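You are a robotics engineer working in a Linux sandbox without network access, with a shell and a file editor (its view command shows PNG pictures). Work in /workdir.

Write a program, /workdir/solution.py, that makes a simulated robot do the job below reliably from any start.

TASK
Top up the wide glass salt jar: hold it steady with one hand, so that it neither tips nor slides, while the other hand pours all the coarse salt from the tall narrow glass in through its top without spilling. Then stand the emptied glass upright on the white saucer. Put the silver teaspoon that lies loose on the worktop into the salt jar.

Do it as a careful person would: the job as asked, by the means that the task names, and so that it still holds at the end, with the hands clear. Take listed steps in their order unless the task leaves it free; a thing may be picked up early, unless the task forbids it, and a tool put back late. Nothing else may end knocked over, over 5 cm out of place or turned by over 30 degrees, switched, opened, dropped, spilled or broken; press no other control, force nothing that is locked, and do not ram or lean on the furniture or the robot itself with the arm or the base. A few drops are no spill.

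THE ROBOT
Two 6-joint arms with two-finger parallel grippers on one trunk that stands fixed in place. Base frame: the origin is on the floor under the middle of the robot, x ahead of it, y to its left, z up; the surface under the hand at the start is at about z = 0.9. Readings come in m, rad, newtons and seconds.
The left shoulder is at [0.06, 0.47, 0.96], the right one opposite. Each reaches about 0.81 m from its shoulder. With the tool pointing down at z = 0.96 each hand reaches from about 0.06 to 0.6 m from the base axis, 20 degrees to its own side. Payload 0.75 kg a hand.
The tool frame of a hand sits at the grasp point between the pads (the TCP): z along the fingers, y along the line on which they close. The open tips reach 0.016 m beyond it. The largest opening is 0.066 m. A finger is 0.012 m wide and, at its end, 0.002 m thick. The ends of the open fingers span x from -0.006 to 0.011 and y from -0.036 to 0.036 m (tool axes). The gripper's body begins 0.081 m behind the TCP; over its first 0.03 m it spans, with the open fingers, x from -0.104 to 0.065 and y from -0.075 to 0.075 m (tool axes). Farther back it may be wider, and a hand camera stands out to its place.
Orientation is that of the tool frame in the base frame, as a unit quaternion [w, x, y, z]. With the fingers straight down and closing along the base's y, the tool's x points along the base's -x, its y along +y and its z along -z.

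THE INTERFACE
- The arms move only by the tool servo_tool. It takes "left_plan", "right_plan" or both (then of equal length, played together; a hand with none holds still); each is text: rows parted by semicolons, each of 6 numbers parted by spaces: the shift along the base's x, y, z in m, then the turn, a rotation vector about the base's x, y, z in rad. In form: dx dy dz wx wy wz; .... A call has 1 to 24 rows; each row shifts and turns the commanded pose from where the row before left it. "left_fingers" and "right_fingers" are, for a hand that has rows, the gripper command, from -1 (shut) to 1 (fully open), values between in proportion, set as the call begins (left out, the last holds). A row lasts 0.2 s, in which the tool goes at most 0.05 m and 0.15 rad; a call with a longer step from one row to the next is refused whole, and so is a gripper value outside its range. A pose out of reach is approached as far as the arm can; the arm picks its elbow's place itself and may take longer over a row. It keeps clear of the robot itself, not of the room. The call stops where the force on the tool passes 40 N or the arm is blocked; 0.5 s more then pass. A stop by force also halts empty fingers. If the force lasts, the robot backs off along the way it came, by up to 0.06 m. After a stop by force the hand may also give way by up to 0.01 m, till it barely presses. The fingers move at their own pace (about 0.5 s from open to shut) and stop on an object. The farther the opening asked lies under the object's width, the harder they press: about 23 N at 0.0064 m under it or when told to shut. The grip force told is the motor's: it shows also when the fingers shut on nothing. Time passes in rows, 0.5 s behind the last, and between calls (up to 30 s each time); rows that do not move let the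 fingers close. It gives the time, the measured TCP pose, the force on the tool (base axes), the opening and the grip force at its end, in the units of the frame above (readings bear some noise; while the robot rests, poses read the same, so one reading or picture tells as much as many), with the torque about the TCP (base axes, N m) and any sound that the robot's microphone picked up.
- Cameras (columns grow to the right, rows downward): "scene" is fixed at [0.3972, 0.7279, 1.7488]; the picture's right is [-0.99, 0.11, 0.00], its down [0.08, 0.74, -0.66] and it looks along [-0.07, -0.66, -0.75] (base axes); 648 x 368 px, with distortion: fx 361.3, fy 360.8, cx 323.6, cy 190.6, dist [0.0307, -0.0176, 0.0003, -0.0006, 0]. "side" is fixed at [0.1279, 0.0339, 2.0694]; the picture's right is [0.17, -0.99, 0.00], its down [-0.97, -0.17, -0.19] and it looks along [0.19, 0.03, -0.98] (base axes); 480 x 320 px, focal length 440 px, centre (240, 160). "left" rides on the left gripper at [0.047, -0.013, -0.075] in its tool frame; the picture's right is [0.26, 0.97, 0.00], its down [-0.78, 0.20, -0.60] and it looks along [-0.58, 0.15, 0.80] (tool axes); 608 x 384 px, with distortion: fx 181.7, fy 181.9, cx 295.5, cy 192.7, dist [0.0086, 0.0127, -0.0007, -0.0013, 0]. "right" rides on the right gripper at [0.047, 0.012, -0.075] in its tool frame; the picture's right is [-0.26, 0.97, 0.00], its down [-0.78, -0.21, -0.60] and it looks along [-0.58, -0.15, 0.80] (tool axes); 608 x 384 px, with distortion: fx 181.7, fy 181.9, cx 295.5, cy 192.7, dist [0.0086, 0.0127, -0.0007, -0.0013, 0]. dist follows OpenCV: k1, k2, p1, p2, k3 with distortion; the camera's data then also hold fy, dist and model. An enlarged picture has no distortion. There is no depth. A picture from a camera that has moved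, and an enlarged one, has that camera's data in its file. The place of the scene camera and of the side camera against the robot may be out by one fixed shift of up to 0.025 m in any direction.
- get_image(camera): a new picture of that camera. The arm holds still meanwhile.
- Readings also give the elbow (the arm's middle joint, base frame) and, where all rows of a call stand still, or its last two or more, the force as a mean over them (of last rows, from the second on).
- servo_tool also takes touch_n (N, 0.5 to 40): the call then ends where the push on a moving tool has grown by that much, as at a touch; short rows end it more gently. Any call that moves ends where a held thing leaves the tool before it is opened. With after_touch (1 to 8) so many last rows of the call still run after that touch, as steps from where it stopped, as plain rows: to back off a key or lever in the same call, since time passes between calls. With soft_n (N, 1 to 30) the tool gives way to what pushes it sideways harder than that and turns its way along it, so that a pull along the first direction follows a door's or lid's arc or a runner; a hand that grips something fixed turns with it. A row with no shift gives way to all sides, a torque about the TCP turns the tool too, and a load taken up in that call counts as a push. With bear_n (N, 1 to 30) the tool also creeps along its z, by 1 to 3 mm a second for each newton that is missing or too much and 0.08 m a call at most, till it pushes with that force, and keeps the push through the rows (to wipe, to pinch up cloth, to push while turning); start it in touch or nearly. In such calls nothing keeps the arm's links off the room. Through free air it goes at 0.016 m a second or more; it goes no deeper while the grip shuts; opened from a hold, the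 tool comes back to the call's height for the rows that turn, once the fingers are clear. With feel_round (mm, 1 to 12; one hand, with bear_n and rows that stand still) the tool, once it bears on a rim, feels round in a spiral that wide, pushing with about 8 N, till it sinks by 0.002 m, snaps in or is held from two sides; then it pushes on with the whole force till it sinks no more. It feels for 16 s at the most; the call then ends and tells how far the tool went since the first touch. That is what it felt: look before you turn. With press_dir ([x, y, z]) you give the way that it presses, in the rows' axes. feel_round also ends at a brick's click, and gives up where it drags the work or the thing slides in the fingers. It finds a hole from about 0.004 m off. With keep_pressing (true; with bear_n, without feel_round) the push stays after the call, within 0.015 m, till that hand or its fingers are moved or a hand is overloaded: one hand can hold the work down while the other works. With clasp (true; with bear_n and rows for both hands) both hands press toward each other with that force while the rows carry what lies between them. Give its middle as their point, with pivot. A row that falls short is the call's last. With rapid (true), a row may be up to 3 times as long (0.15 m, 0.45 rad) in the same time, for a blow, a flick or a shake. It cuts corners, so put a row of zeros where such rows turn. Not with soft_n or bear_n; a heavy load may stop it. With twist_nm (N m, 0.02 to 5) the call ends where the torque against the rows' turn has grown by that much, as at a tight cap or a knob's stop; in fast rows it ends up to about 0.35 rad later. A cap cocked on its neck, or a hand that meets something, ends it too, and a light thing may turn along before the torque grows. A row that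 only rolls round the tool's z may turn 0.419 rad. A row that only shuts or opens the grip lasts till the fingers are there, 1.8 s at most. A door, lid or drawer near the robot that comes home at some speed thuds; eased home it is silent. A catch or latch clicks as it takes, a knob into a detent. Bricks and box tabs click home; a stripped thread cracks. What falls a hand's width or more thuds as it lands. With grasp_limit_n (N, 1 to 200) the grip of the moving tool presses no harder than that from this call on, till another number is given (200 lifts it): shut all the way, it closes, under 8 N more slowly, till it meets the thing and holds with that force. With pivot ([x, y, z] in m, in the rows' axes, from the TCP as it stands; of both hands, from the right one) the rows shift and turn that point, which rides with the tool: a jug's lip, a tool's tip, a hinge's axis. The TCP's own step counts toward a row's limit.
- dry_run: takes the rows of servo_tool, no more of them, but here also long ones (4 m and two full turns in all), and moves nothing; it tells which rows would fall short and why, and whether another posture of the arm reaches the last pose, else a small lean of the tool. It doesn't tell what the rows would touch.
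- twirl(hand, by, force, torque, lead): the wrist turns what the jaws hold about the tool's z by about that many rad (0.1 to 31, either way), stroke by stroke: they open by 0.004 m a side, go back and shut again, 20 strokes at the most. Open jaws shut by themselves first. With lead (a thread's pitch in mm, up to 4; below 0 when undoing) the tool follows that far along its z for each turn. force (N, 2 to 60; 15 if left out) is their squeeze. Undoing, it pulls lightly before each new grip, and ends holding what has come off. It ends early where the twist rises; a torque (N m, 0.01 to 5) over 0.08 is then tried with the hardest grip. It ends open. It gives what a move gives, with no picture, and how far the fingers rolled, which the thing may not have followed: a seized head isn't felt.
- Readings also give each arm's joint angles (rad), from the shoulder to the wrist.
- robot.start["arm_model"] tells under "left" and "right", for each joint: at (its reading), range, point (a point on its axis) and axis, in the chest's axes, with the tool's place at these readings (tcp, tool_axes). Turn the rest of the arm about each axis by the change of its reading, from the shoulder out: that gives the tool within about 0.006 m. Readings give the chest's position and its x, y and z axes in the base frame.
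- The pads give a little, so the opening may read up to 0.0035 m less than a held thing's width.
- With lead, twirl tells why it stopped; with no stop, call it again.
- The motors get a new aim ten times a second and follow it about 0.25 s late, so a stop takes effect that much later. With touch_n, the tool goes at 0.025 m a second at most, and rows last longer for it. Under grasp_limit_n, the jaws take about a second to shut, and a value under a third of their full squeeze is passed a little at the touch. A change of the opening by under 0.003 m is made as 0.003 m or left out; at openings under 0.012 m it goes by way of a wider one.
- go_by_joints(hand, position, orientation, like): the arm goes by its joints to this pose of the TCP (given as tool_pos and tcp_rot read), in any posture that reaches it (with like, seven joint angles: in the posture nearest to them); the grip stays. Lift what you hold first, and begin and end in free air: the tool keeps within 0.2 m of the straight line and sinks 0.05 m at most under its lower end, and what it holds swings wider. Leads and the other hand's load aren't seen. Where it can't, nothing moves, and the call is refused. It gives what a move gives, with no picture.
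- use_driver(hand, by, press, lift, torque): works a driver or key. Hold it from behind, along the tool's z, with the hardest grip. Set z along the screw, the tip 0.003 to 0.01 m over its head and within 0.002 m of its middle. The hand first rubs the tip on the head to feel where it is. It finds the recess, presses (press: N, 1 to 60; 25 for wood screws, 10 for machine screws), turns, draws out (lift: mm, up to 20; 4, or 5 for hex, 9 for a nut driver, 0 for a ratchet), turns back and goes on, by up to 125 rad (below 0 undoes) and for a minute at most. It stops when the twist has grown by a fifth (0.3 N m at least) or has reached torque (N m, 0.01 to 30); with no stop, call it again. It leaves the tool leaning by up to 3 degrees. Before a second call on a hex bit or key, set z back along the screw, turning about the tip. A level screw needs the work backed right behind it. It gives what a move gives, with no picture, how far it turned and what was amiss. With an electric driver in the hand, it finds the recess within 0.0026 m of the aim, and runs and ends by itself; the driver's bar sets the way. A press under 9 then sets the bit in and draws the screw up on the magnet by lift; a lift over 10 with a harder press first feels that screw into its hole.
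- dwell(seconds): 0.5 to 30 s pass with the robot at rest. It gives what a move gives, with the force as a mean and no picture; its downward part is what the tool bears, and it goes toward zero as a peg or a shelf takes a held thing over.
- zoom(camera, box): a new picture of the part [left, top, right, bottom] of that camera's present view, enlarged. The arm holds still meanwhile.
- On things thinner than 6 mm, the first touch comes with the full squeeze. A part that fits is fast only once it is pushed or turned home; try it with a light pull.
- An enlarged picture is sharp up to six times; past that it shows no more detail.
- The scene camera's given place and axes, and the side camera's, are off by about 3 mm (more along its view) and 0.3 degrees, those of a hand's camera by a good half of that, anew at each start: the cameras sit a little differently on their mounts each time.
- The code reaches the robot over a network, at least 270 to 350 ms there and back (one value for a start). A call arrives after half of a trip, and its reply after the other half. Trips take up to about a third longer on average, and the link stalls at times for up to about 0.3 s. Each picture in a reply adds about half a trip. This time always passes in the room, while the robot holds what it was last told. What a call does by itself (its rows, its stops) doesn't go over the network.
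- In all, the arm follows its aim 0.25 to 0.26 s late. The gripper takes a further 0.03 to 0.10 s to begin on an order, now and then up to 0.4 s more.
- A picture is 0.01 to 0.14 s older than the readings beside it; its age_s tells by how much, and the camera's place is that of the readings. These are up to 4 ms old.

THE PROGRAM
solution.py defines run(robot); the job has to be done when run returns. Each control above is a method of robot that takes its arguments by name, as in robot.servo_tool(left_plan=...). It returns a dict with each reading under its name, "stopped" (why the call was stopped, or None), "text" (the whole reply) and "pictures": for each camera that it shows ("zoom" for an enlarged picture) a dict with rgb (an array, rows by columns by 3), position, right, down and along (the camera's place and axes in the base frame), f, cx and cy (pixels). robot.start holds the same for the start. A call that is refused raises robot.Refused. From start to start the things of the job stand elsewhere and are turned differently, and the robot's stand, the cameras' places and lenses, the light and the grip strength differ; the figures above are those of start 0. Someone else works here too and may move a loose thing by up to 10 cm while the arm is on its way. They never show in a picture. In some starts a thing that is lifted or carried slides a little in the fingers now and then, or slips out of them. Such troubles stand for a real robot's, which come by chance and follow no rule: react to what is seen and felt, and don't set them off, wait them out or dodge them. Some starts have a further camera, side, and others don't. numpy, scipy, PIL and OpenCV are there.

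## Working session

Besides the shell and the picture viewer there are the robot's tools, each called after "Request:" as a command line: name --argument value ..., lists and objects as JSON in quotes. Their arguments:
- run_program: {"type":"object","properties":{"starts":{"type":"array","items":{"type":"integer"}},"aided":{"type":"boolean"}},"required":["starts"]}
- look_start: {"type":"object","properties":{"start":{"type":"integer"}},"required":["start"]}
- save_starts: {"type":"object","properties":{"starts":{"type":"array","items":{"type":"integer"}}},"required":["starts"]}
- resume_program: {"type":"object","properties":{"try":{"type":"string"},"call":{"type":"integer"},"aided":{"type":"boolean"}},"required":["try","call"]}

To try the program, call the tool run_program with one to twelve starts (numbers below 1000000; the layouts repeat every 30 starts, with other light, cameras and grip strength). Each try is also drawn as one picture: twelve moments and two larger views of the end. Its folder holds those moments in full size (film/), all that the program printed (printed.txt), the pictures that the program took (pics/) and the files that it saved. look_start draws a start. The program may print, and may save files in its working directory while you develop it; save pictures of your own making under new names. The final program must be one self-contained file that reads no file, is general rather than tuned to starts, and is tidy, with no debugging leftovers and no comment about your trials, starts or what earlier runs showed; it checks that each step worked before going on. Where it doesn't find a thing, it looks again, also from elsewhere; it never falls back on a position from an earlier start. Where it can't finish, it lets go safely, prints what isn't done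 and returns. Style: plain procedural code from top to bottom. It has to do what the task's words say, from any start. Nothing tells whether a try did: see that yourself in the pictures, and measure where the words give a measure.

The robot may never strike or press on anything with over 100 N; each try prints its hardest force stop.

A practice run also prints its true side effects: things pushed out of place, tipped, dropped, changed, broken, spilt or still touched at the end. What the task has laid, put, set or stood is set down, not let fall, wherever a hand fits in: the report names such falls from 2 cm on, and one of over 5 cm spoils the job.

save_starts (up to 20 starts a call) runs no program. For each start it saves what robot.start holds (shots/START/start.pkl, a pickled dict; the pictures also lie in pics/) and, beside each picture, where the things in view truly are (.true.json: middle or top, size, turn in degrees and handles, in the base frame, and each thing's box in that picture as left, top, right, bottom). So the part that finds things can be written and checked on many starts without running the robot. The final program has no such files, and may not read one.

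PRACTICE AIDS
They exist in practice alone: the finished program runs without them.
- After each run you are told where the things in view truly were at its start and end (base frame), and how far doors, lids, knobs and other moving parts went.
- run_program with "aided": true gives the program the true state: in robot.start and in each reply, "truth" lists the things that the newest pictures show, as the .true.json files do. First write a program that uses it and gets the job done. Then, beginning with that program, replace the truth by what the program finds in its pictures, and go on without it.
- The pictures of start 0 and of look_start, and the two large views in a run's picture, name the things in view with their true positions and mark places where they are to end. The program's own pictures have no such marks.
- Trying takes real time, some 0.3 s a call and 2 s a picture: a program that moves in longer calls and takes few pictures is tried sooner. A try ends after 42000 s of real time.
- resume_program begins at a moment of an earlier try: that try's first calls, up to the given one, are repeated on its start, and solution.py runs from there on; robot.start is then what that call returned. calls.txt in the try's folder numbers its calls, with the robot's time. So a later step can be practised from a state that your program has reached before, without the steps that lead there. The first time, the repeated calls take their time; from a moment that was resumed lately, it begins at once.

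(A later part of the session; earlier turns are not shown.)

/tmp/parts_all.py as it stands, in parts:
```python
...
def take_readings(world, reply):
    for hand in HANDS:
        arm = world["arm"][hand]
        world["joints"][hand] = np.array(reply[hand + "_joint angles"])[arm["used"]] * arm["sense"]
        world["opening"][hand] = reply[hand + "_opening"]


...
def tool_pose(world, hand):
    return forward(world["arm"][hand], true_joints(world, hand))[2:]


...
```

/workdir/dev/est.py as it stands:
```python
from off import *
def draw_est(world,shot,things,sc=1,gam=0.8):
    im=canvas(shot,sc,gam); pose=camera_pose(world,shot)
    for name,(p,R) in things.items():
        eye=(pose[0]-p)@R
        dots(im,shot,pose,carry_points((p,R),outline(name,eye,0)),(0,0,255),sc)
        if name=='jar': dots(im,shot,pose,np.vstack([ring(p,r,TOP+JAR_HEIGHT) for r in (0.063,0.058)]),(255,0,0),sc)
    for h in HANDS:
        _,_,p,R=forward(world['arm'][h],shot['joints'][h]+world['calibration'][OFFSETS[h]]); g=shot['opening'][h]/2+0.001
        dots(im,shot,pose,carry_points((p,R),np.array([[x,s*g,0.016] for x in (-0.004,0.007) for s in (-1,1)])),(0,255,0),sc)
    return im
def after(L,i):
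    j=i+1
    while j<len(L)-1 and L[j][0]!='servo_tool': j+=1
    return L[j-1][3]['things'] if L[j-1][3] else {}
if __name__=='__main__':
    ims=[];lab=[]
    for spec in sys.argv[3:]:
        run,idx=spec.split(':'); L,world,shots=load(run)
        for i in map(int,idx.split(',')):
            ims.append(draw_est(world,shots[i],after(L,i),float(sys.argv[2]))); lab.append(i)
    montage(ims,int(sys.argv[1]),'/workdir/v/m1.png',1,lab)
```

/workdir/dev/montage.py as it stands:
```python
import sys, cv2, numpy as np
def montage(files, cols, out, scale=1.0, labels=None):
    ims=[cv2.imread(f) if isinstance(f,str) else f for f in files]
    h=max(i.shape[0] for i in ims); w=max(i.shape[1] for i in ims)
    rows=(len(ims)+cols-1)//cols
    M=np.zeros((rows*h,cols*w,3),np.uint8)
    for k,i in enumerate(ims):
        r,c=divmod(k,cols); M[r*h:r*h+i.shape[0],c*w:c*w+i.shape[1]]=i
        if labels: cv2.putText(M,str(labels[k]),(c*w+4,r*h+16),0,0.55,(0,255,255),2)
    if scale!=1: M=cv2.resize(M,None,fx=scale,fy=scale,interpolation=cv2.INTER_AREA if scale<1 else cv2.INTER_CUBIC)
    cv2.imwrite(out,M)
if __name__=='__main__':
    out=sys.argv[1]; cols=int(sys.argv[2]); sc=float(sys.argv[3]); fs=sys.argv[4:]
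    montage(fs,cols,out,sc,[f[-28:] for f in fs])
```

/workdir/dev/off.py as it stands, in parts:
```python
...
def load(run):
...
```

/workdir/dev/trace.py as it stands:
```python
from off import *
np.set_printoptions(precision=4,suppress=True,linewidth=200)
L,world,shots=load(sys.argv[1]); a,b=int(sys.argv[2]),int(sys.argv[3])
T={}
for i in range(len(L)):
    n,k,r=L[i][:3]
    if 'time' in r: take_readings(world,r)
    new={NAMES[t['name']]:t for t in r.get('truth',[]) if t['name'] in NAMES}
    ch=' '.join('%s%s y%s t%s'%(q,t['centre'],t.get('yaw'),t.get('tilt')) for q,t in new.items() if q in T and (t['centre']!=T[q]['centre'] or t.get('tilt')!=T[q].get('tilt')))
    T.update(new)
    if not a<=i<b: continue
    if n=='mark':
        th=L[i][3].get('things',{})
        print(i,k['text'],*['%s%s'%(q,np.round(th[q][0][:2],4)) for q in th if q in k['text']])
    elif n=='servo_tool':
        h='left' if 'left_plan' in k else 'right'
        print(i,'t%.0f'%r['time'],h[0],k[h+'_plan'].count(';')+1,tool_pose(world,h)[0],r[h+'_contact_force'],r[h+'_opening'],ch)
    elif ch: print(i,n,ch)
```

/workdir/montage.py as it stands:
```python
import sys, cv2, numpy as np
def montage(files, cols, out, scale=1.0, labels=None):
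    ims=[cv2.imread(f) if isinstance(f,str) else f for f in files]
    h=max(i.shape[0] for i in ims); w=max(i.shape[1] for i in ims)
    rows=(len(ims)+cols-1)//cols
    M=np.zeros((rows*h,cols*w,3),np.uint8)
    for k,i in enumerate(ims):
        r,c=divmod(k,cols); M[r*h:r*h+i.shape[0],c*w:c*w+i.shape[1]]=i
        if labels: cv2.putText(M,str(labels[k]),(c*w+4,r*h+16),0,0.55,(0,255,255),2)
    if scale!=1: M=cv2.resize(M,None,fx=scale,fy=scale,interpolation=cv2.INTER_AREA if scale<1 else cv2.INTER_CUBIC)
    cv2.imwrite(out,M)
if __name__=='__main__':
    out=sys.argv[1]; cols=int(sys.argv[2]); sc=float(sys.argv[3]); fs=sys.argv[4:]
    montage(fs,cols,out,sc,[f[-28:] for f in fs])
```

View /workdir/v/m1.png

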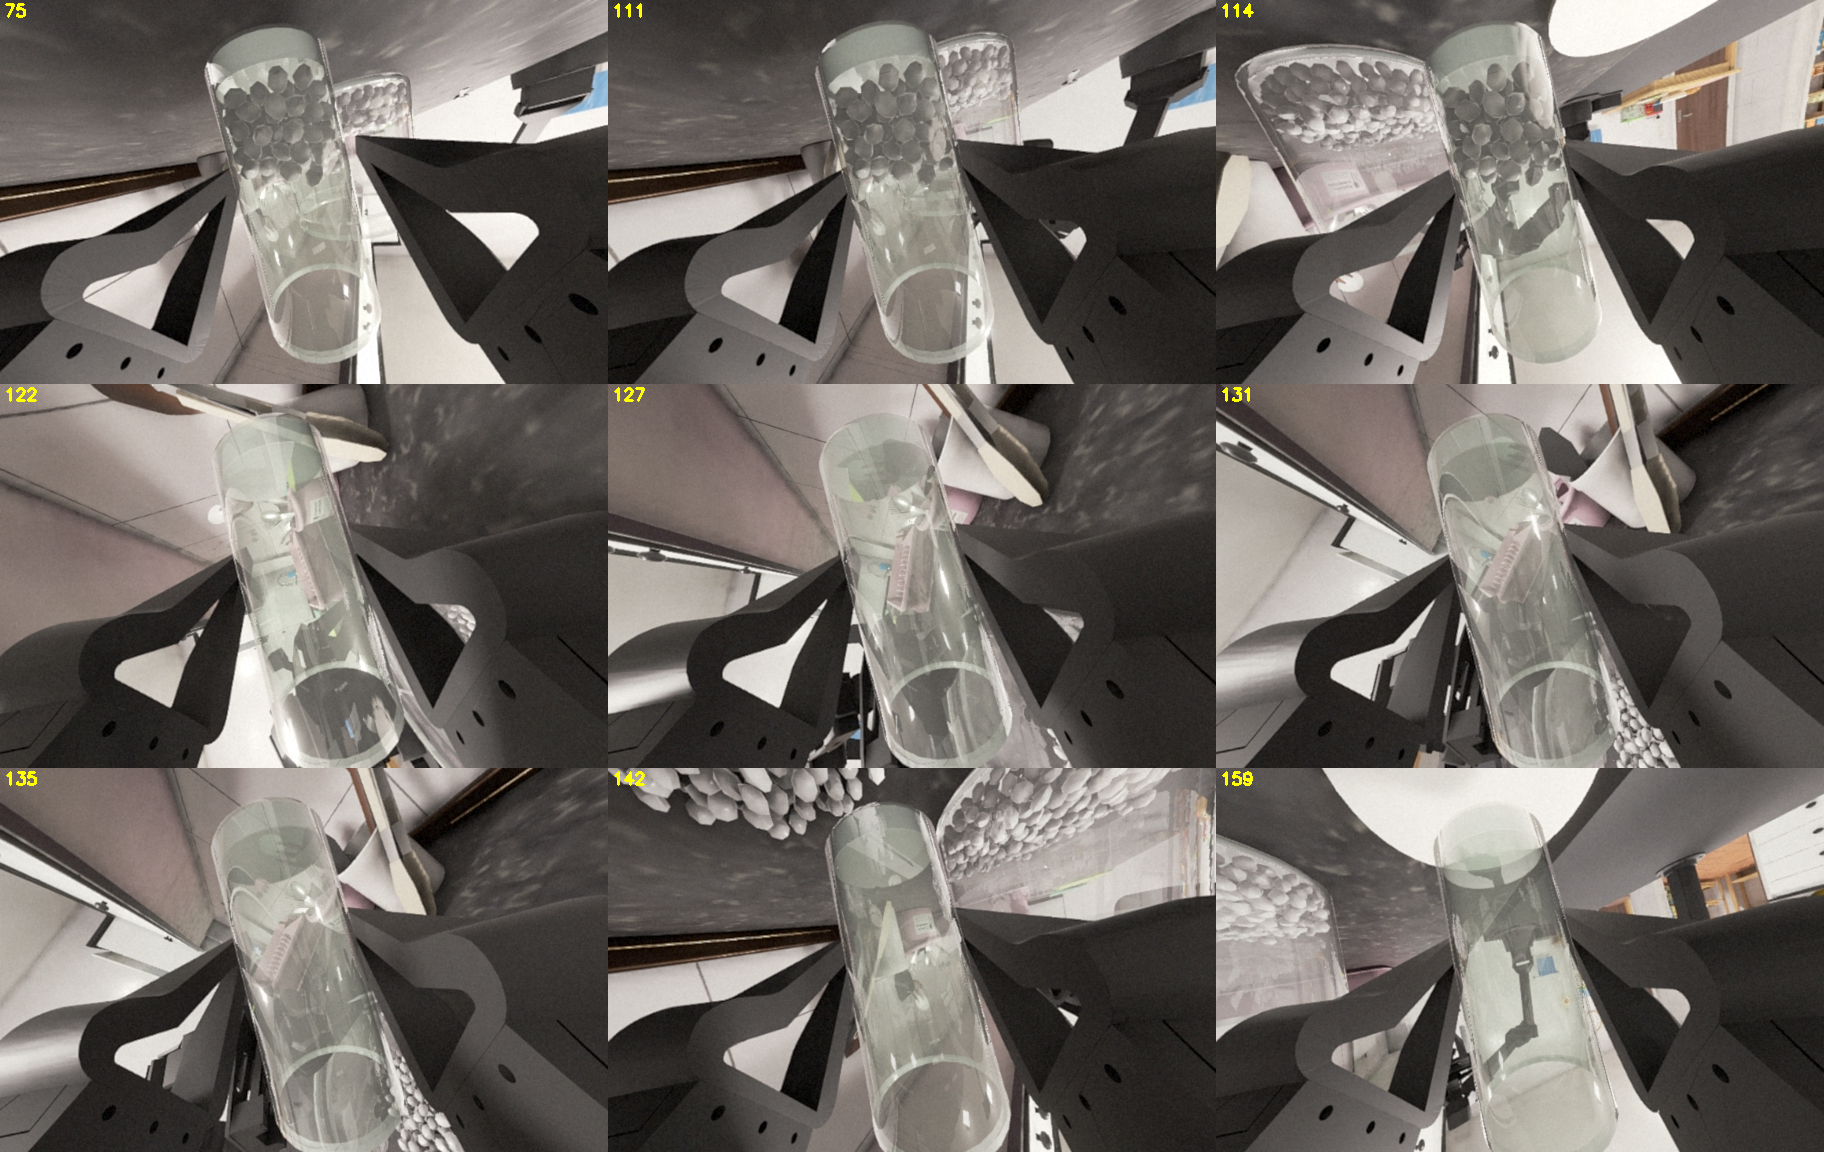

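```bash
cd /workdir/dev; python3 trace.py 008_start5 180 330 | cut -c1-170
```

```text
180 plan_spoon -> True spoon[0.5134 0.158 ]
181 t268 l 1 [0.4249 0.2061 1.1223] [-6.2, 2.4, -4.5] 0.0305 
182 set_fingers left -> 0.0305
183 t273 l 17 [0.4689 0.1717 0.971 ] [1.5, -0.2, 4.9] 0.0305 
184 travel left -> True
188 best_of -> [ 512  160 -357] 0.75
189 close_look spoon -> True spoon[0.5121 0.16  ]
190 come_to left spoon -> True spoon[0.5121 0.16  ]
191 t276 l 6 [0.4715 0.1757 0.9387] [1.4, -2.3, 5.7] 0.0305 
193 best_of -> [ 512  160 -354] 0.74
194 close_look spoon -> True spoon[0.5124 0.16  ]
195 t279 l 6 [0.4714 0.1759 0.924 ] [2.5, -1.4, 6.5] 0.0305 
196 t280 l 1 [0.4715 0.1757 0.9222] [3.5, -1.8, 5.7] 0.0305 
197 t281 l 1 [0.4713 0.1756 0.9192] [1.0, 0.1, 5.1] 0.0305 
198 t282 l 1 [0.4711 0.1756 0.9179] [2.4, -0.6, 6.5] 0.0305 
199 t283 l 1 [0.4712 0.1757 0.9174] [2.7, -2.0, 10.3] 0.0305 
200 t284 l 1 [0.4715 0.1755 0.9175] [3.8, -2.1, 15.6] 0.0305 
201 t286 l 1 [0.4715 0.1755 0.9175] [-2.5, 1.5, 7.1] 0.0305 
202 sink_to_touch left -> True
203 t287 l 1 [0.4718 0.1752 0.9176] [-4.5, 3.5, 2.8] 0.0112 spoon[0.508, 0.162, 0.904] y-20.0 t0
204 set_fingers left -> 0.0112
205 grip_thing left spoon -> True
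206 t289 l 8 [0.4728 0.1712 0.9645] [2.7, -1.3, -8.2] 0.0112 spoon[0.509, 0.159, 0.951] y-20.0 t0
207 take_spoon -> True
208 t293 l 13 [0.4134 0.0404 1.0874] [0.2, 1.0, -0.9] 0.0 spoon[0.383, 0.071, 0.904] y-8.0 t0
209 travel left -> False
210 put_spoon -> False
211 t295 l 1 [0.4137 0.0406 1.0874] [3.4, -3.6, 3.9] 0.024 
212 set_fingers left -> 0.024
213 t297 l 9 [0.3915 0.0728 1.167 ] [0.1, -0.9, -7.6] 0.024 
214 t299 l 4 [0.3919 0.0726 1.1598] [15.3, -15.6, 12.5] 0.024 
219 best_of -> [ 388   68 -148] 0.79
220 search spoon -> [ 0.3877  0.0677 -0.148 ] 0.79 spoon[0.4557 0.0433]
221 recover -> None
222 plan_spoon -> True spoon[0.3877 0.0677]
223 t308 l 1 [0.3907 0.0731 1.1603] [1.5, -1.2, 1.8] 0.03 
224 set_fingers left -> 0.03
225 t313 l 21 [0.403  0.1048 1.0713] [13.0, -15.1, 4.9] 0.03 
226 t318 l 20 [0.3328 0.0843 0.9716] [1.3, -0.6, 6.3] 0.03 
227 travel left -> True
231 best_of -> [ 387   69 -148] 0.77
232 close_look spoon -> True spoon[0.3873 0.0687]
233 come_to left spoon -> True spoon[0.3873 0.0687]
234 t322 l 6 [0.3348 0.0796 0.9384] [0.4, -2.0, 6.0] 0.03 
236 best_of -> [ 388   69 -148] 0.75
237 close_look spoon -> True spoon[0.3877 0.0688]
238 t324 l 6 [0.3356 0.0799 0.9237] [0.4, -2.6, 6.2] 0.03 
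239 t326 l 1 [0.3358 0.0799 0.9216] [2.5, -1.2, 5.9] 0.03 
240 t327 l 1 [0.3358 0.0797 0.9198] [0.7, -2.4, 7.0] 0.03 
241 t328 l 1 [0.3358 0.0798 0.9185] [-0.4, -0.6, 9.6] 0.03 
242 t329 l 1 [0.3356 0.0789 0.9187] [0.1, -2.4, 14.3] 0.0305 
243 t330 l 1 [0.3357 0.0792 0.9193] [-0.5, -0.1, 7.6] 0.0302 
244 sink_to_touch left -> True
245 t331 l 1 [0.3354 0.0796 0.9179] [-1.5, 2.7, 2.8] 0.0 spoon[0.382, 0.066, 0.904] y-4.0 t0
246 set_fingers left -> 0.0
247 grip_thing left spoon -> False spoon[0.3877 0.0688]
248 take_spoon -> False spoon[0.3877 0.0688]
249 put_spoon -> False spoon[0.3877 0.0688]
250 t333 l 1 [0.335  0.0788 0.9182] [1.5, -2.4, 0.1] 0.024 spoon[0.382, 0.064, 0.904] y-2.0 t0
251 set_fingers left -> 0.024
252 t335 l 7 [0.3389 0.0824 0.9647] [1.3, -1.1, -8.9] 0.024 
257 best_of -> [386  62 -48] 0.78
258 search spoon -> [ 0.3863  0.0618 -0.048 ] 0.78 spoon[0.3877 0.0688]
259 t343 l 15 [0.3193 0.3824 1.1482] [7.1, -6.0, 5.5] 0.024 
260 travel left -> True
262 t347 l 12 [0.3428 0.119  1.1513] [-6.6, 10.0, -6.7] 0.024 
263 travel left -> True
265 t353 l 22 [0.398  0.1503 1.1312] [-6.8, 5.0, -3.4] 0.024 
266 t358 l 22 [0.4492 0.1773 1.1271] [-13.9, 6.0, -7.6] 0.024 
267 t364 l 21 [0.505  0.2083 1.1465] [-8.4, 3.8, -3.6] 0.024 
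268 travel left -> True
270 t369 l 20 [0.2295 0.129  1.1122] [8.5, -10.7, 4.8] 0.024 
271 t374 l 20 [0.0659 0.2142 1.0721] [1.4, -11.3, 5.8] 0.024 
272 travel left -> True
273 t379 r 14 [ 0.2441 -0.2684  1.1065] [3.8, 5.2, 5.9] 0.066 
274 t382 r 13 [ 0.3201 -0.3777  1.1402] [4.6, 5.1, 6.7] 0.066 
275 travel right -> True
277 t386 r 12 [ 0.3427 -0.1183  1.1397] [-3.0, -5.5, -0.3] 0.066 
278 travel right -> True
280 t392 r 22 [ 0.3951 -0.1448  1.1204] [-9.8, -7.7, -7.3] 0.066 
281 t398 r 22 [ 0.448  -0.1706  1.1214] [-12.2, -6.2, -8.2] 0.066 
282 t403 r 21 [ 0.502  -0.2034  1.1396] [-11.9, -2.7, -4.4] 0.066 
283 travel right -> True
285 t409 r 20 [ 0.2297 -0.1263  1.1139] [7.6, 10.2, 5.1] 0.066 
286 t414 r 20 [ 0.0669 -0.2116  1.0706] [2.3, 10.2, 5.4] 0.066 
287 travel right -> True
294 best_of -> [306 -50   0] 0.72
295 search jar -> [ 0.3056 -0.0496  0.    ] 0.72
296 best_of -> [387  61 -48] 0.84
297 search spoon -> [ 0.3866  0.061  -0.048 ] 0.84
298 recover -> None
299 plan_spoon -> True spoon[0.3866 0.061 ]
300 t436 l 1 [0.0649 0.2173 1.072 ] [-1.6, -5.4, 4.4] 0.03 
301 set_fingers left -> 0.03
302 t442 l 20 [0.3339 0.0678 0.9672] [-8.7, 12.0, -0.9] 0.03 
303 travel left -> True
307 best_of -> [395  62 -51] 0.67
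308 close_look spoon -> True spoon[0.395  0.0622]
309 come_to left spoon -> True spoon[0.395  0.0622]
310 t445 l 6 [0.3497 0.0699 0.9427] [0.4, -2.4, 6.4] 0.03 
311 t447 l 4 [0.3405 0.0757 0.9348] [0.6, 0.1, 3.6] 0.03 
312 t448 l 4 [0.3446 0.0709 0.9379] [-1.1, 1.7, 5.1] 0.03 
314 best_of -> [387  63 -47] 0.69
315 close_look spoon -> True spoon[0.3875 0.0628]
316 t451 l 6 [0.3388 0.0694 0.9257] [0.9, -1.2, 6.4] 0.03 
317 t452 l 1 [0.3385 0.07   0.9244] [2.1, -0.5, 6.0] 0.03 
318 t453 l 1 [0.3383 0.0704 0.9223] [2.6, -0.9, 9.1] 0.03 
319 t454 l 1 [0.3381 0.0707 0.9208] [0.1, 1.8, 12.0] 0.0302 
320 t455 l 1 [0.3384 0.0705 0.9215] [0.5, 0.1, 16.0] 0.0302 
321 t456 l 1 [0.3384 0.0705 0.9215] [-3.4, 5.0, 8.7] 0.03 
322 sink_to_touch left -> True
323 t458 l 1 [0.3383 0.0709 0.92  ] [1.8, -1.4, 6.6] 0.0 
324 set_fingers left -> 0.0
325 grip_thing left spoon -> False spoon[0.3875 0.0628]
326 take_spoon -> False spoon[0.3875 0.0628]
327 put_spoon -> False spoon[0.3875 0.0628]
328 t460 l 1 [0.3385 0.0697 0.9218] [3.6, -2.4, 2.6] 0.024 spoon[0.382, 0.07, 0.904] y3.0 t0
329 set_fingers left -> 0.024
```

```bash
cd /workdir/dev; python3 est.py 3 1 008_start5:185,192,228,235,304,313; python3 - <<'E'
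from off import *
L,world,shots=load('008_start5')
for i in (208,):
    print(L[i][2]['text'][:900])
E
```

```text
time: 293.4
left_tool_pos: [0.4118, 0.0486, 1.085]
left_tcp_rot: [0.095, -0.165, 0.957, -0.218]
left_contact_force: [0.2, 1.0, -0.9]
left_ft_torque: [-0.12, 0.02, 0.01]
left_opening: 0.0
left_finger_force: 26.0
left_joint angles: [0.852, 0.356, 0.0, 1.075, 0.068, 1.236, 1.187]
left_elbow: [0.1659, 0.3489, 1.22]
right_tool_pos: [0.0688, -0.2098, 1.0782]
right_tcp_rot: [0.159, -0.665, 0.711, 0.165]
right_contact_force: [-0.1, -1.7, -1.7]
right_ft_torque: [-0.05, -0.03, -0.01]
right_opening: 0.066
right_finger_force: 0.0
right_joint angles: [1.527, -0.628, 0.0, 2.135, 0.014, 1.173, 0.021]
right_elbow: [0.0539, -0.5981, 1.2382]
left joints allow a turn about the tool's z of: [4.189, -1.745]
chest position: [-0.0002, 0.0, 0.9599]
chest axes: [[1.0, 0.0, 0.0], [0.0, 1.0, 0.0], [0.0, 0.0, 1.0]]
stopped in row 10 (left hand): the held thing left the tool; the commanded pose is now the measured o
```

View /workdir/v/m1.png

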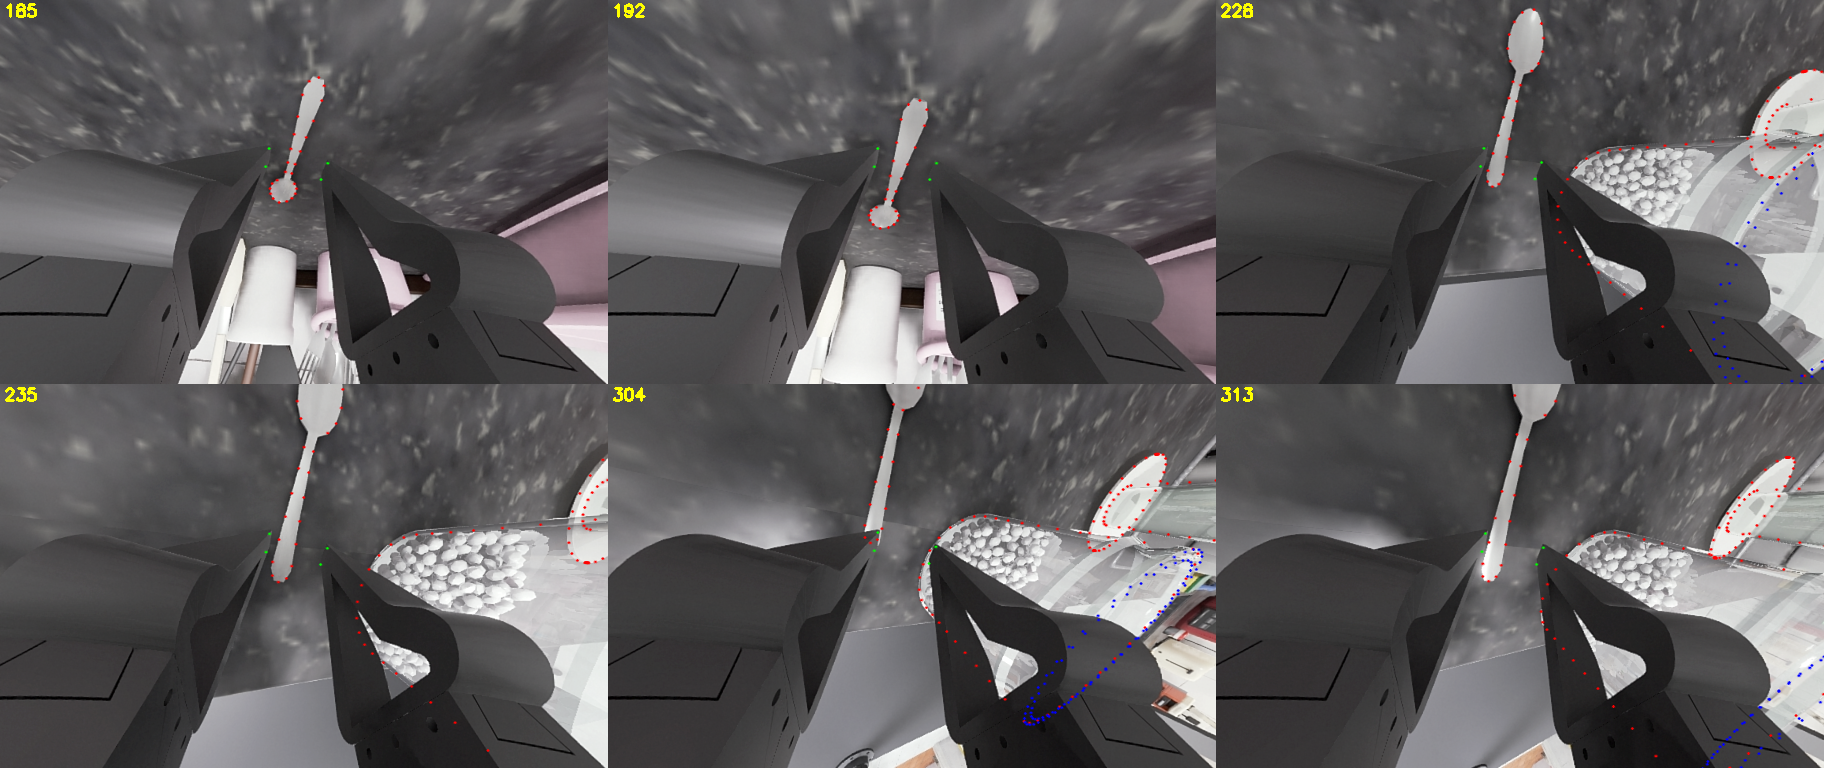

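```bash
cd /workdir/dev; python3 - <<'E'
from off import *
for run in ['008_start5','008_start1','008_start2','007_start3','007_start1']:
    L,world,shots=load(run)
    for i,e in enumerate(L):
        if 'time' in e[2]: take_readings(world,e[2])
        if e[0]=='mark' and e[1]['text'].startswith('grip_thing left'):
            p,R=tool_pose(world,'left')
            print(run,i,e[1]['text'],np.round(p,4),'z',R[:,2],'y',R[:,1],'x',R[:,0],world['opening']['left'])
E
python3 trace.py 008_start2 84 335 | grep -v -e best_of -e travel -e search| cut -c1-150 | head -130
```

```text
008_start5 205 grip_thing left spoon -> True [0.47 0.18 0.92] z [ 0.24 -0.09 -0.97] y [ 0.35  0.94 -0.  ] x [-0.91  0.33 -0.26] 0.0112
008_start5 247 grip_thing left spoon -> False [0.34 0.08 0.92] z [ 0.46 -0.26 -0.85] y [-0.15 -0.96  0.22] x [ 0.87 -0.02  0.49] 0.0
008_start5 325 grip_thing left spoon -> False [0.34 0.07 0.92] z [ 0.24 -0.4  -0.88] y [-0.05 -0.91  0.41] x [0.97 0.06 0.24] 0.0
008_start5 364 grip_thing left spoon -> False [0.34 0.08 0.92] z [ 0.28 -0.37 -0.89] y [ 0.04 -0.92  0.4 ] x [0.96 0.14 0.24] 0.0
008_start5 439 grip_thing left spoon -> False [0.34 0.07 0.92] z [ 0.31 -0.35 -0.88] y [-0.12  0.91 -0.4 ] x [-0.94 -0.23 -0.24] 0.0
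008_start5 473 grip_thing left spoon -> False [0.34 0.07 0.92] z [ 0.33 -0.34 -0.88] y [-0.17  0.89 -0.41] x [-0.93 -0.29 -0.24] 0.0
008_start1 231 grip_thing left spoon -> True [0.37 0.35 0.92] z [ 0.1  -0.24 -0.96] y [ 0.92  0.4  -0.  ] x [-0.39  0.88 -0.26] 0.0115
008_start2 568 grip_thing left spoon -> True [0.39 0.26 0.92] z [-0.11  0.24 -0.97] y [-0.91 -0.41  0.  ] x [ 0.39 -0.88 -0.26] 0.0112
84 grip_thing right glass -> True
85 take_glass -> True
86 plan_hold -> 9.0
87 t150 l 1 [0.07   0.2109 1.0762] [1.7, 1.0, -1.0] 0.0339 
88 set_fingers left -> 0.0339
89 t155 l 18 [0.2915 0.0766 1.1203] [-9.2, 10.9, -9.4] 0.0339 
90 t159 l 18 [0.5806 0.1949 1.048 ] [-25.1, 4.1, -5.1] 0.0339 
94 zoom glass[0.605, -0.206, 0.963] y-125.0 t0
96 close_look jar -> True jar[0.5214 0.1789]
97 come_to left jar -> True jar[0.5214 0.1789]
98 t163 l 5 [0.5801 0.1848 1.0282] [27.7, -5.3, 2.1] 0.0339 
99 t164 l 4 [0.5792 0.1842 1.0391] [1.5, -1.0, -8.0] 0.0339 
102 close_look jar -> True jar[0.5216 0.1784]
103 t167 l 7 [0.5783 0.1714 1.0236] [2.2, 0.3, 5.8] 0.0339 
104 t169 l 4 [0.5799 0.1721 1.0156] [2.7, -1.8, 4.3] 0.0339 
105 t171 l 1 [0.5791 0.1711 1.0135] [-3.9, 0.5, 3.6] 0.0106 jar[0.52, 0.175, 0.959] y49.0 t0
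106 set_fingers left -> 0.0106
109 close_look jar -> True jar[0.5233 0.1778]
110 hold_jar -> True jar[0.5233 0.1778]
111 plan_pour -> [68.  1.  0.  1.]
112 t174 r 5 [ 0.6074 -0.1981  0.9698] [-0.8, -2.3, -11.4] 0.0554 glass[0.603, -0.207, 0.967] y-125.0 t2
113 t175 r 4 [ 0.61   -0.1955  0.9904] [-1.3, -2.2, -10.8] 0.0554 glass[0.606, -0.205, 0.986] y-125.0 t1
116 carry_glass -> False
117 pour_salt -> False
118 t179 l 1 [0.5791 0.1711 1.0135] [6.9, -1.3, 2.1] 0.0339 glass[0.606, -0.204, 0.989] y-125.0 t1
119 set_fingers left -> 0.0339
120 t182 l 7 [0.5804 0.1959 1.048 ] [1.3, -1.5, -8.1] 0.0339 glass[0.606, -0.204, 0.99] y-125.0 t1
122 get_image glass[0.607, -0.204, 0.99] y-125.0 t1
123 zoom glass[0.607, -0.204, 0.991] y-125.0 t1
125 recover -> None
126 plan_hold -> 10.0
127 t185 l 1 [0.5803 0.1959 1.0497] [4.6, -2.2, -5.7] 0.0339 
128 set_fingers left -> 0.0339
129 t187 l 4 [0.5812 0.1926 1.0633] [-1.2, 0.8, -8.0] 0.0339 glass[0.607, -0.204, 0.992] y-125.0 t1
132 zoom glass[0.607, -0.204, 0.993] y-125.0 t1
135 close_look jar -> True jar[0.5249 0.1801]
136 come_to left jar -> True jar[0.5249 0.1801]
137 t191 l 6 [0.5789 0.1845 1.0413] [3.8, 0.3, 5.4] 0.0339 glass[0.607, -0.204, 0.994] y-125.0 t1
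138 t192 l 4 [0.5839 0.1861 1.0388] [-24.7, 3.9, -5.5] 0.0339 
141 close_look jar -> True jar[0.5247 0.1787]
142 t195 l 7 [0.5838 0.1724 1.0141] [-13.2, 4.0, 0.0] 0.0339 glass[0.607, -0.205, 0.995] y-125.0 t1
143 t198 l 1 [0.5831 0.1705 1.0141] [0.2, 0.3, 4.9] 0.0104 jar[0.524, 0.174, 0.959] y50.0 t0 glass[0.606, -0.205, 0.996] y-125.0 t2
144 set_fingers left -> 0.0104
147 close_look jar -> True jar[0.5275 0.177 ]
148 hold_jar -> True jar[0.5275 0.177 ]
149 plan_pour -> [68.  1.  0.  1.]
150 carry_glass -> False
151 pour_salt -> False
152 t201 l 1 [0.5831 0.1705 1.0141] [1.5, -0.5, 0.5] 0.0342 glass[0.607, -0.205, 0.997] y-125.0 t2
153 set_fingers left -> 0.0342
154 t203 l 7 [0.5822 0.194  1.0548] [2.6, -0.1, -7.7] 0.0342 
155 get_image glass[0.606, -0.205, 0.997] y-125.0 t2
159 t208 r 5 [ 0.6048 -0.2003  0.9875] [21.9, 22.8, -6.8] 0.0554 glass[0.601, -0.209, 0.984] y-125.0 t2
160 get_image glass[0.6, -0.21, 0.985] y-125.0 t2
162 carry_glass -> True
163 t211 r 4 [ 0.6068 -0.2004  0.9917] [-7.7, -4.3, 1.8] 0.0554 glass[0.603, -0.209, 0.988] y-125.0 t0
164 t213 r 4 [ 0.6075 -0.1998  0.986 ] [-18.7, -19.3, -1.4] 0.0554 glass[0.603, -0.208, 0.982] y-125.0 t1
165 t214 r 5 [ 0.6065 -0.1994  0.9733] [3.3, 3.6, 2.3] 0.0554 glass[0.603, -0.208, 0.969] y-125.0 t0
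166 t216 r 1 [ 0.606  -0.1999  0.9706] [4.2, 4.7, 2.7] 0.0554 glass[0.602, -0.208, 0.967] y-125.0 t0
167 t216 r 1 [ 0.6065 -0.1992  0.9687] [-0.5, -0.9, 2.9] 0.0554 glass[0.602, -0.208, 0.964] y-125.0 t1
168 t218 r 1 [ 0.6064 -0.1993  0.9672] [3.7, 4.3, 1.9] 0.0554 
169 t219 r 1 [ 0.6065 -0.1991  0.9668] [3.8, 4.9, 3.0] 0.0554 glass[0.602, -0.207, 0.963] y-125.0 t1
170 t220 r 1 [ 0.6064 -0.1993  0.9664] [2.0, 1.7, 4.3] 0.0554 glass[0.602, -0.207, 0.963] y-125.0 t0
171 t221 r 1 [ 0.6065 -0.1993  0.9667] [-1.3, -2.5, 3.1] 0.0554 
172 sink_to_touch right -> True
173 t222 r 1 [ 0.6062 -0.1987  0.9667] [-9.2, -11.4, 2.6] 0.0661 
174 set_fingers right -> 0.0661
175 t224 r 9 [ 0.5454 -0.1536  0.9793] [8.1, 8.4, -5.7] 0.0661 
176 set_glass_down -> True glass[ 0.6096 -0.2013]
177 t230 l 19 [0.4519 0.192  1.1356] [17.7, -6.6, 8.3] 0.0342 
178 t234 l 19 [0.3563 0.3049 1.1078] [11.7, -4.6, 7.1] 0.0342 
179 t239 l 19 [0.3113 0.3792 1.1415] [6.4, -2.9, 8.6] 0.0342 
182 t243 l 12 [0.3438 0.1191 1.1399] [-5.2, 8.8, -4.7] 0.0342 
185 t249 l 22 [0.397  0.1494 1.1173] [-7.9, 6.7, -5.8] 0.0342 
186 t254 l 22 [0.4501 0.1749 1.1162] [-9.1, 4.2, -3.5] 0.0342 
187 t260 l 21 [0.5027 0.206  1.1345] [-11.2, 3.9, -5.0] 0.0342 
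190 t265 l 20 [0.2297 0.1272 1.1047] [7.6, -10.8, 3.6] 0.0342 
191 t270 l 20 [0.065  0.2111 1.0679] [0.6, -8.9, 4.8] 0.0342 
193 t276 r 21 [ 0.4613 -0.2617  1.1206] [11.0, 13.4, 6.4] 0.0661 
194 t281 r 21 [ 0.3142 -0.3812  1.1537] [5.1, 7.6, 9.4] 0.0661 
197 t285 r 12 [ 0.3407 -0.1185  1.1371] [-7.2, -12.1, -7.0] 0.0661 
200 t291 r 22 [ 0.3907 -0.1449  1.1141] [-9.3, -7.4, -3.4] 0.0661 
201 t297 r 22 [ 0.4443 -0.1715  1.1126] [-11.9, -7.0, -6.6] 0.0661 
202 t302 r 21 [ 0.5008 -0.2045  1.1344] [-16.0, -4.4, -8.9] 0.0661 
205 t308 r 20 [ 0.228  -0.1268  1.1059] [8.3, 10.5, 5.4] 0.0661 
206 t312 r 20 [ 0.0653 -0.2116  1.0688] [1.2, 10.8, 4.0] 0.0661 
222 recover -> None
223 plan_grasp -> 14.3 h-38 pitch 12
224 t334 r 1 [ 0.0646 -0.2138  1.0671] [0.6, 4.4, 0.3] 0.0661 
225 set_fingers right -> 0.0661
226 t338 r 15 [ 0.3281 -0.1241  1.0571] [-6.3, -13.7, -6.2] 0.0661 
227 t342 r 14 [ 0.5436 -0.1537  0.973 ] [-15.4, -20.8, 2.1] 0.0661 
233 close_look glass -> True glass[ 0.6089 -0.1999]
234 come_to right glass -> True glass[ 0.6089 -0.1999]
235 t345 r 5 [ 0.5673 -0.1674  0.9736] [6.7, 10.7, -4.6] 0.0661 
236 t347 r 4 [ 0.5682 -0.1684  0.9752] [2.3, 3.3, -6.6] 0.0661 
237 t348 r 4 [ 0.5675 -0.1694  0.9758] [18.4, 20.9, -5.1] 0.0661 
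238 t350 r 4 [ 0.5675 -0.1684  0.9799] [9.6, 12.6, -6.1] 0.0661 
241 close_look glass -> True glass[ 0.6095 -0.2004]
242 t352 r 6 [ 0.5879 -0.185   0.9708] [-16.6, -16.0, 2.6] 0.0661 
243 t354 r 4 [ 0.5872 -0.1835  0.9719] [-9.7, -13.7, -1.6] 0.0661 
244 t356 r 6 [ 0.6055 -0.1964  0.967 ] [-20.1, -18.7, 2.3] 0.0661 
247 close_look glass -> True glass[ 0.6092 -0.2006]
248 t358 r 1 [ 0.6063 -0.1956  0.9684] [-10.1, -9.0, 2.7] 0.056 glass[0.604, -0.205, 0.963] y-124.0 t0
249 set_fingers right -> 0.056
250 grip_thing right glass -> True
251 take_glass -> True
252 plan_hold -> 10.2
253 t360 l 1 [0.0651 0.2137 1.0688] [0.0, -0.8, 0.3] 0.0342 
254 set_fingers left -> 0.0342
255 t365 l 18 [0.273  0.09   1.1321] [-8.6, 10.2, -7.5] 0.0342 
256 t369 l 18 [0.5892 0.1974 1.051 ] [-25.6, 4.8, -7.0] 0.0342 
262 close_look jar -> True jar[0.5285 0.1797]
263 come_to left jar -> True jar[0.5285 0.1797]
264 t372 l 5 [0.5869 0.1854 1.0284] [23.9, -5.1, 1.0] 0.0342 
265 t374 l 4 [0.5861 0.1845 1.0401] [1.1, -0.4, -6.9] 0.0342 
268 close_look jar -> True jar[0.5289 0.1786]
269 t377 l 7 [0.5855 0.1729 1.0203] [0.1, 0.6, 5.3] 0.0342 
270 t379 l 4 [0.5876 0.1701 1.0162] [-21.6, 7.2, -3.1] 0.0342 
271 t381 l 1 [0.5884 0.1705 1.017 ] [-11.5, 4.1, 0.5] 0.0084 jar[0.528, 0.169, 0.959] y54.0 t0
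272 set_fingers left -> 0.0084
275 close_look jar -> True jar[0.5308 0.1723]
276 hold_jar -> True jar[0.5308 0.1723]
277 plan_pour -> [68.  1.  0.  1.]
278 t384 r 5 [ 0.6071 -0.1964  0.9722] [0.2, -0.8, -11.3] 0.056 glass[0.604, -0.206, 0.967] y-124.0 t2
279 t386 r 4 [ 0.6077 -0.196   0.9924] [8.0, 8.4, -9.4] 0.056 glass[0.604, -0.206, 0.987] y-124.0 t0
282 carry_glass -> False
283 pour_salt -> False
284 t389 l 1 [0.5883 0.1705 1.0162] [-1.1, 0.3, -0.3] 0.0336 glass[0.605, -0.206, 0.989] y-124.0 t0
285 set_fingers left -> 0.0336
```

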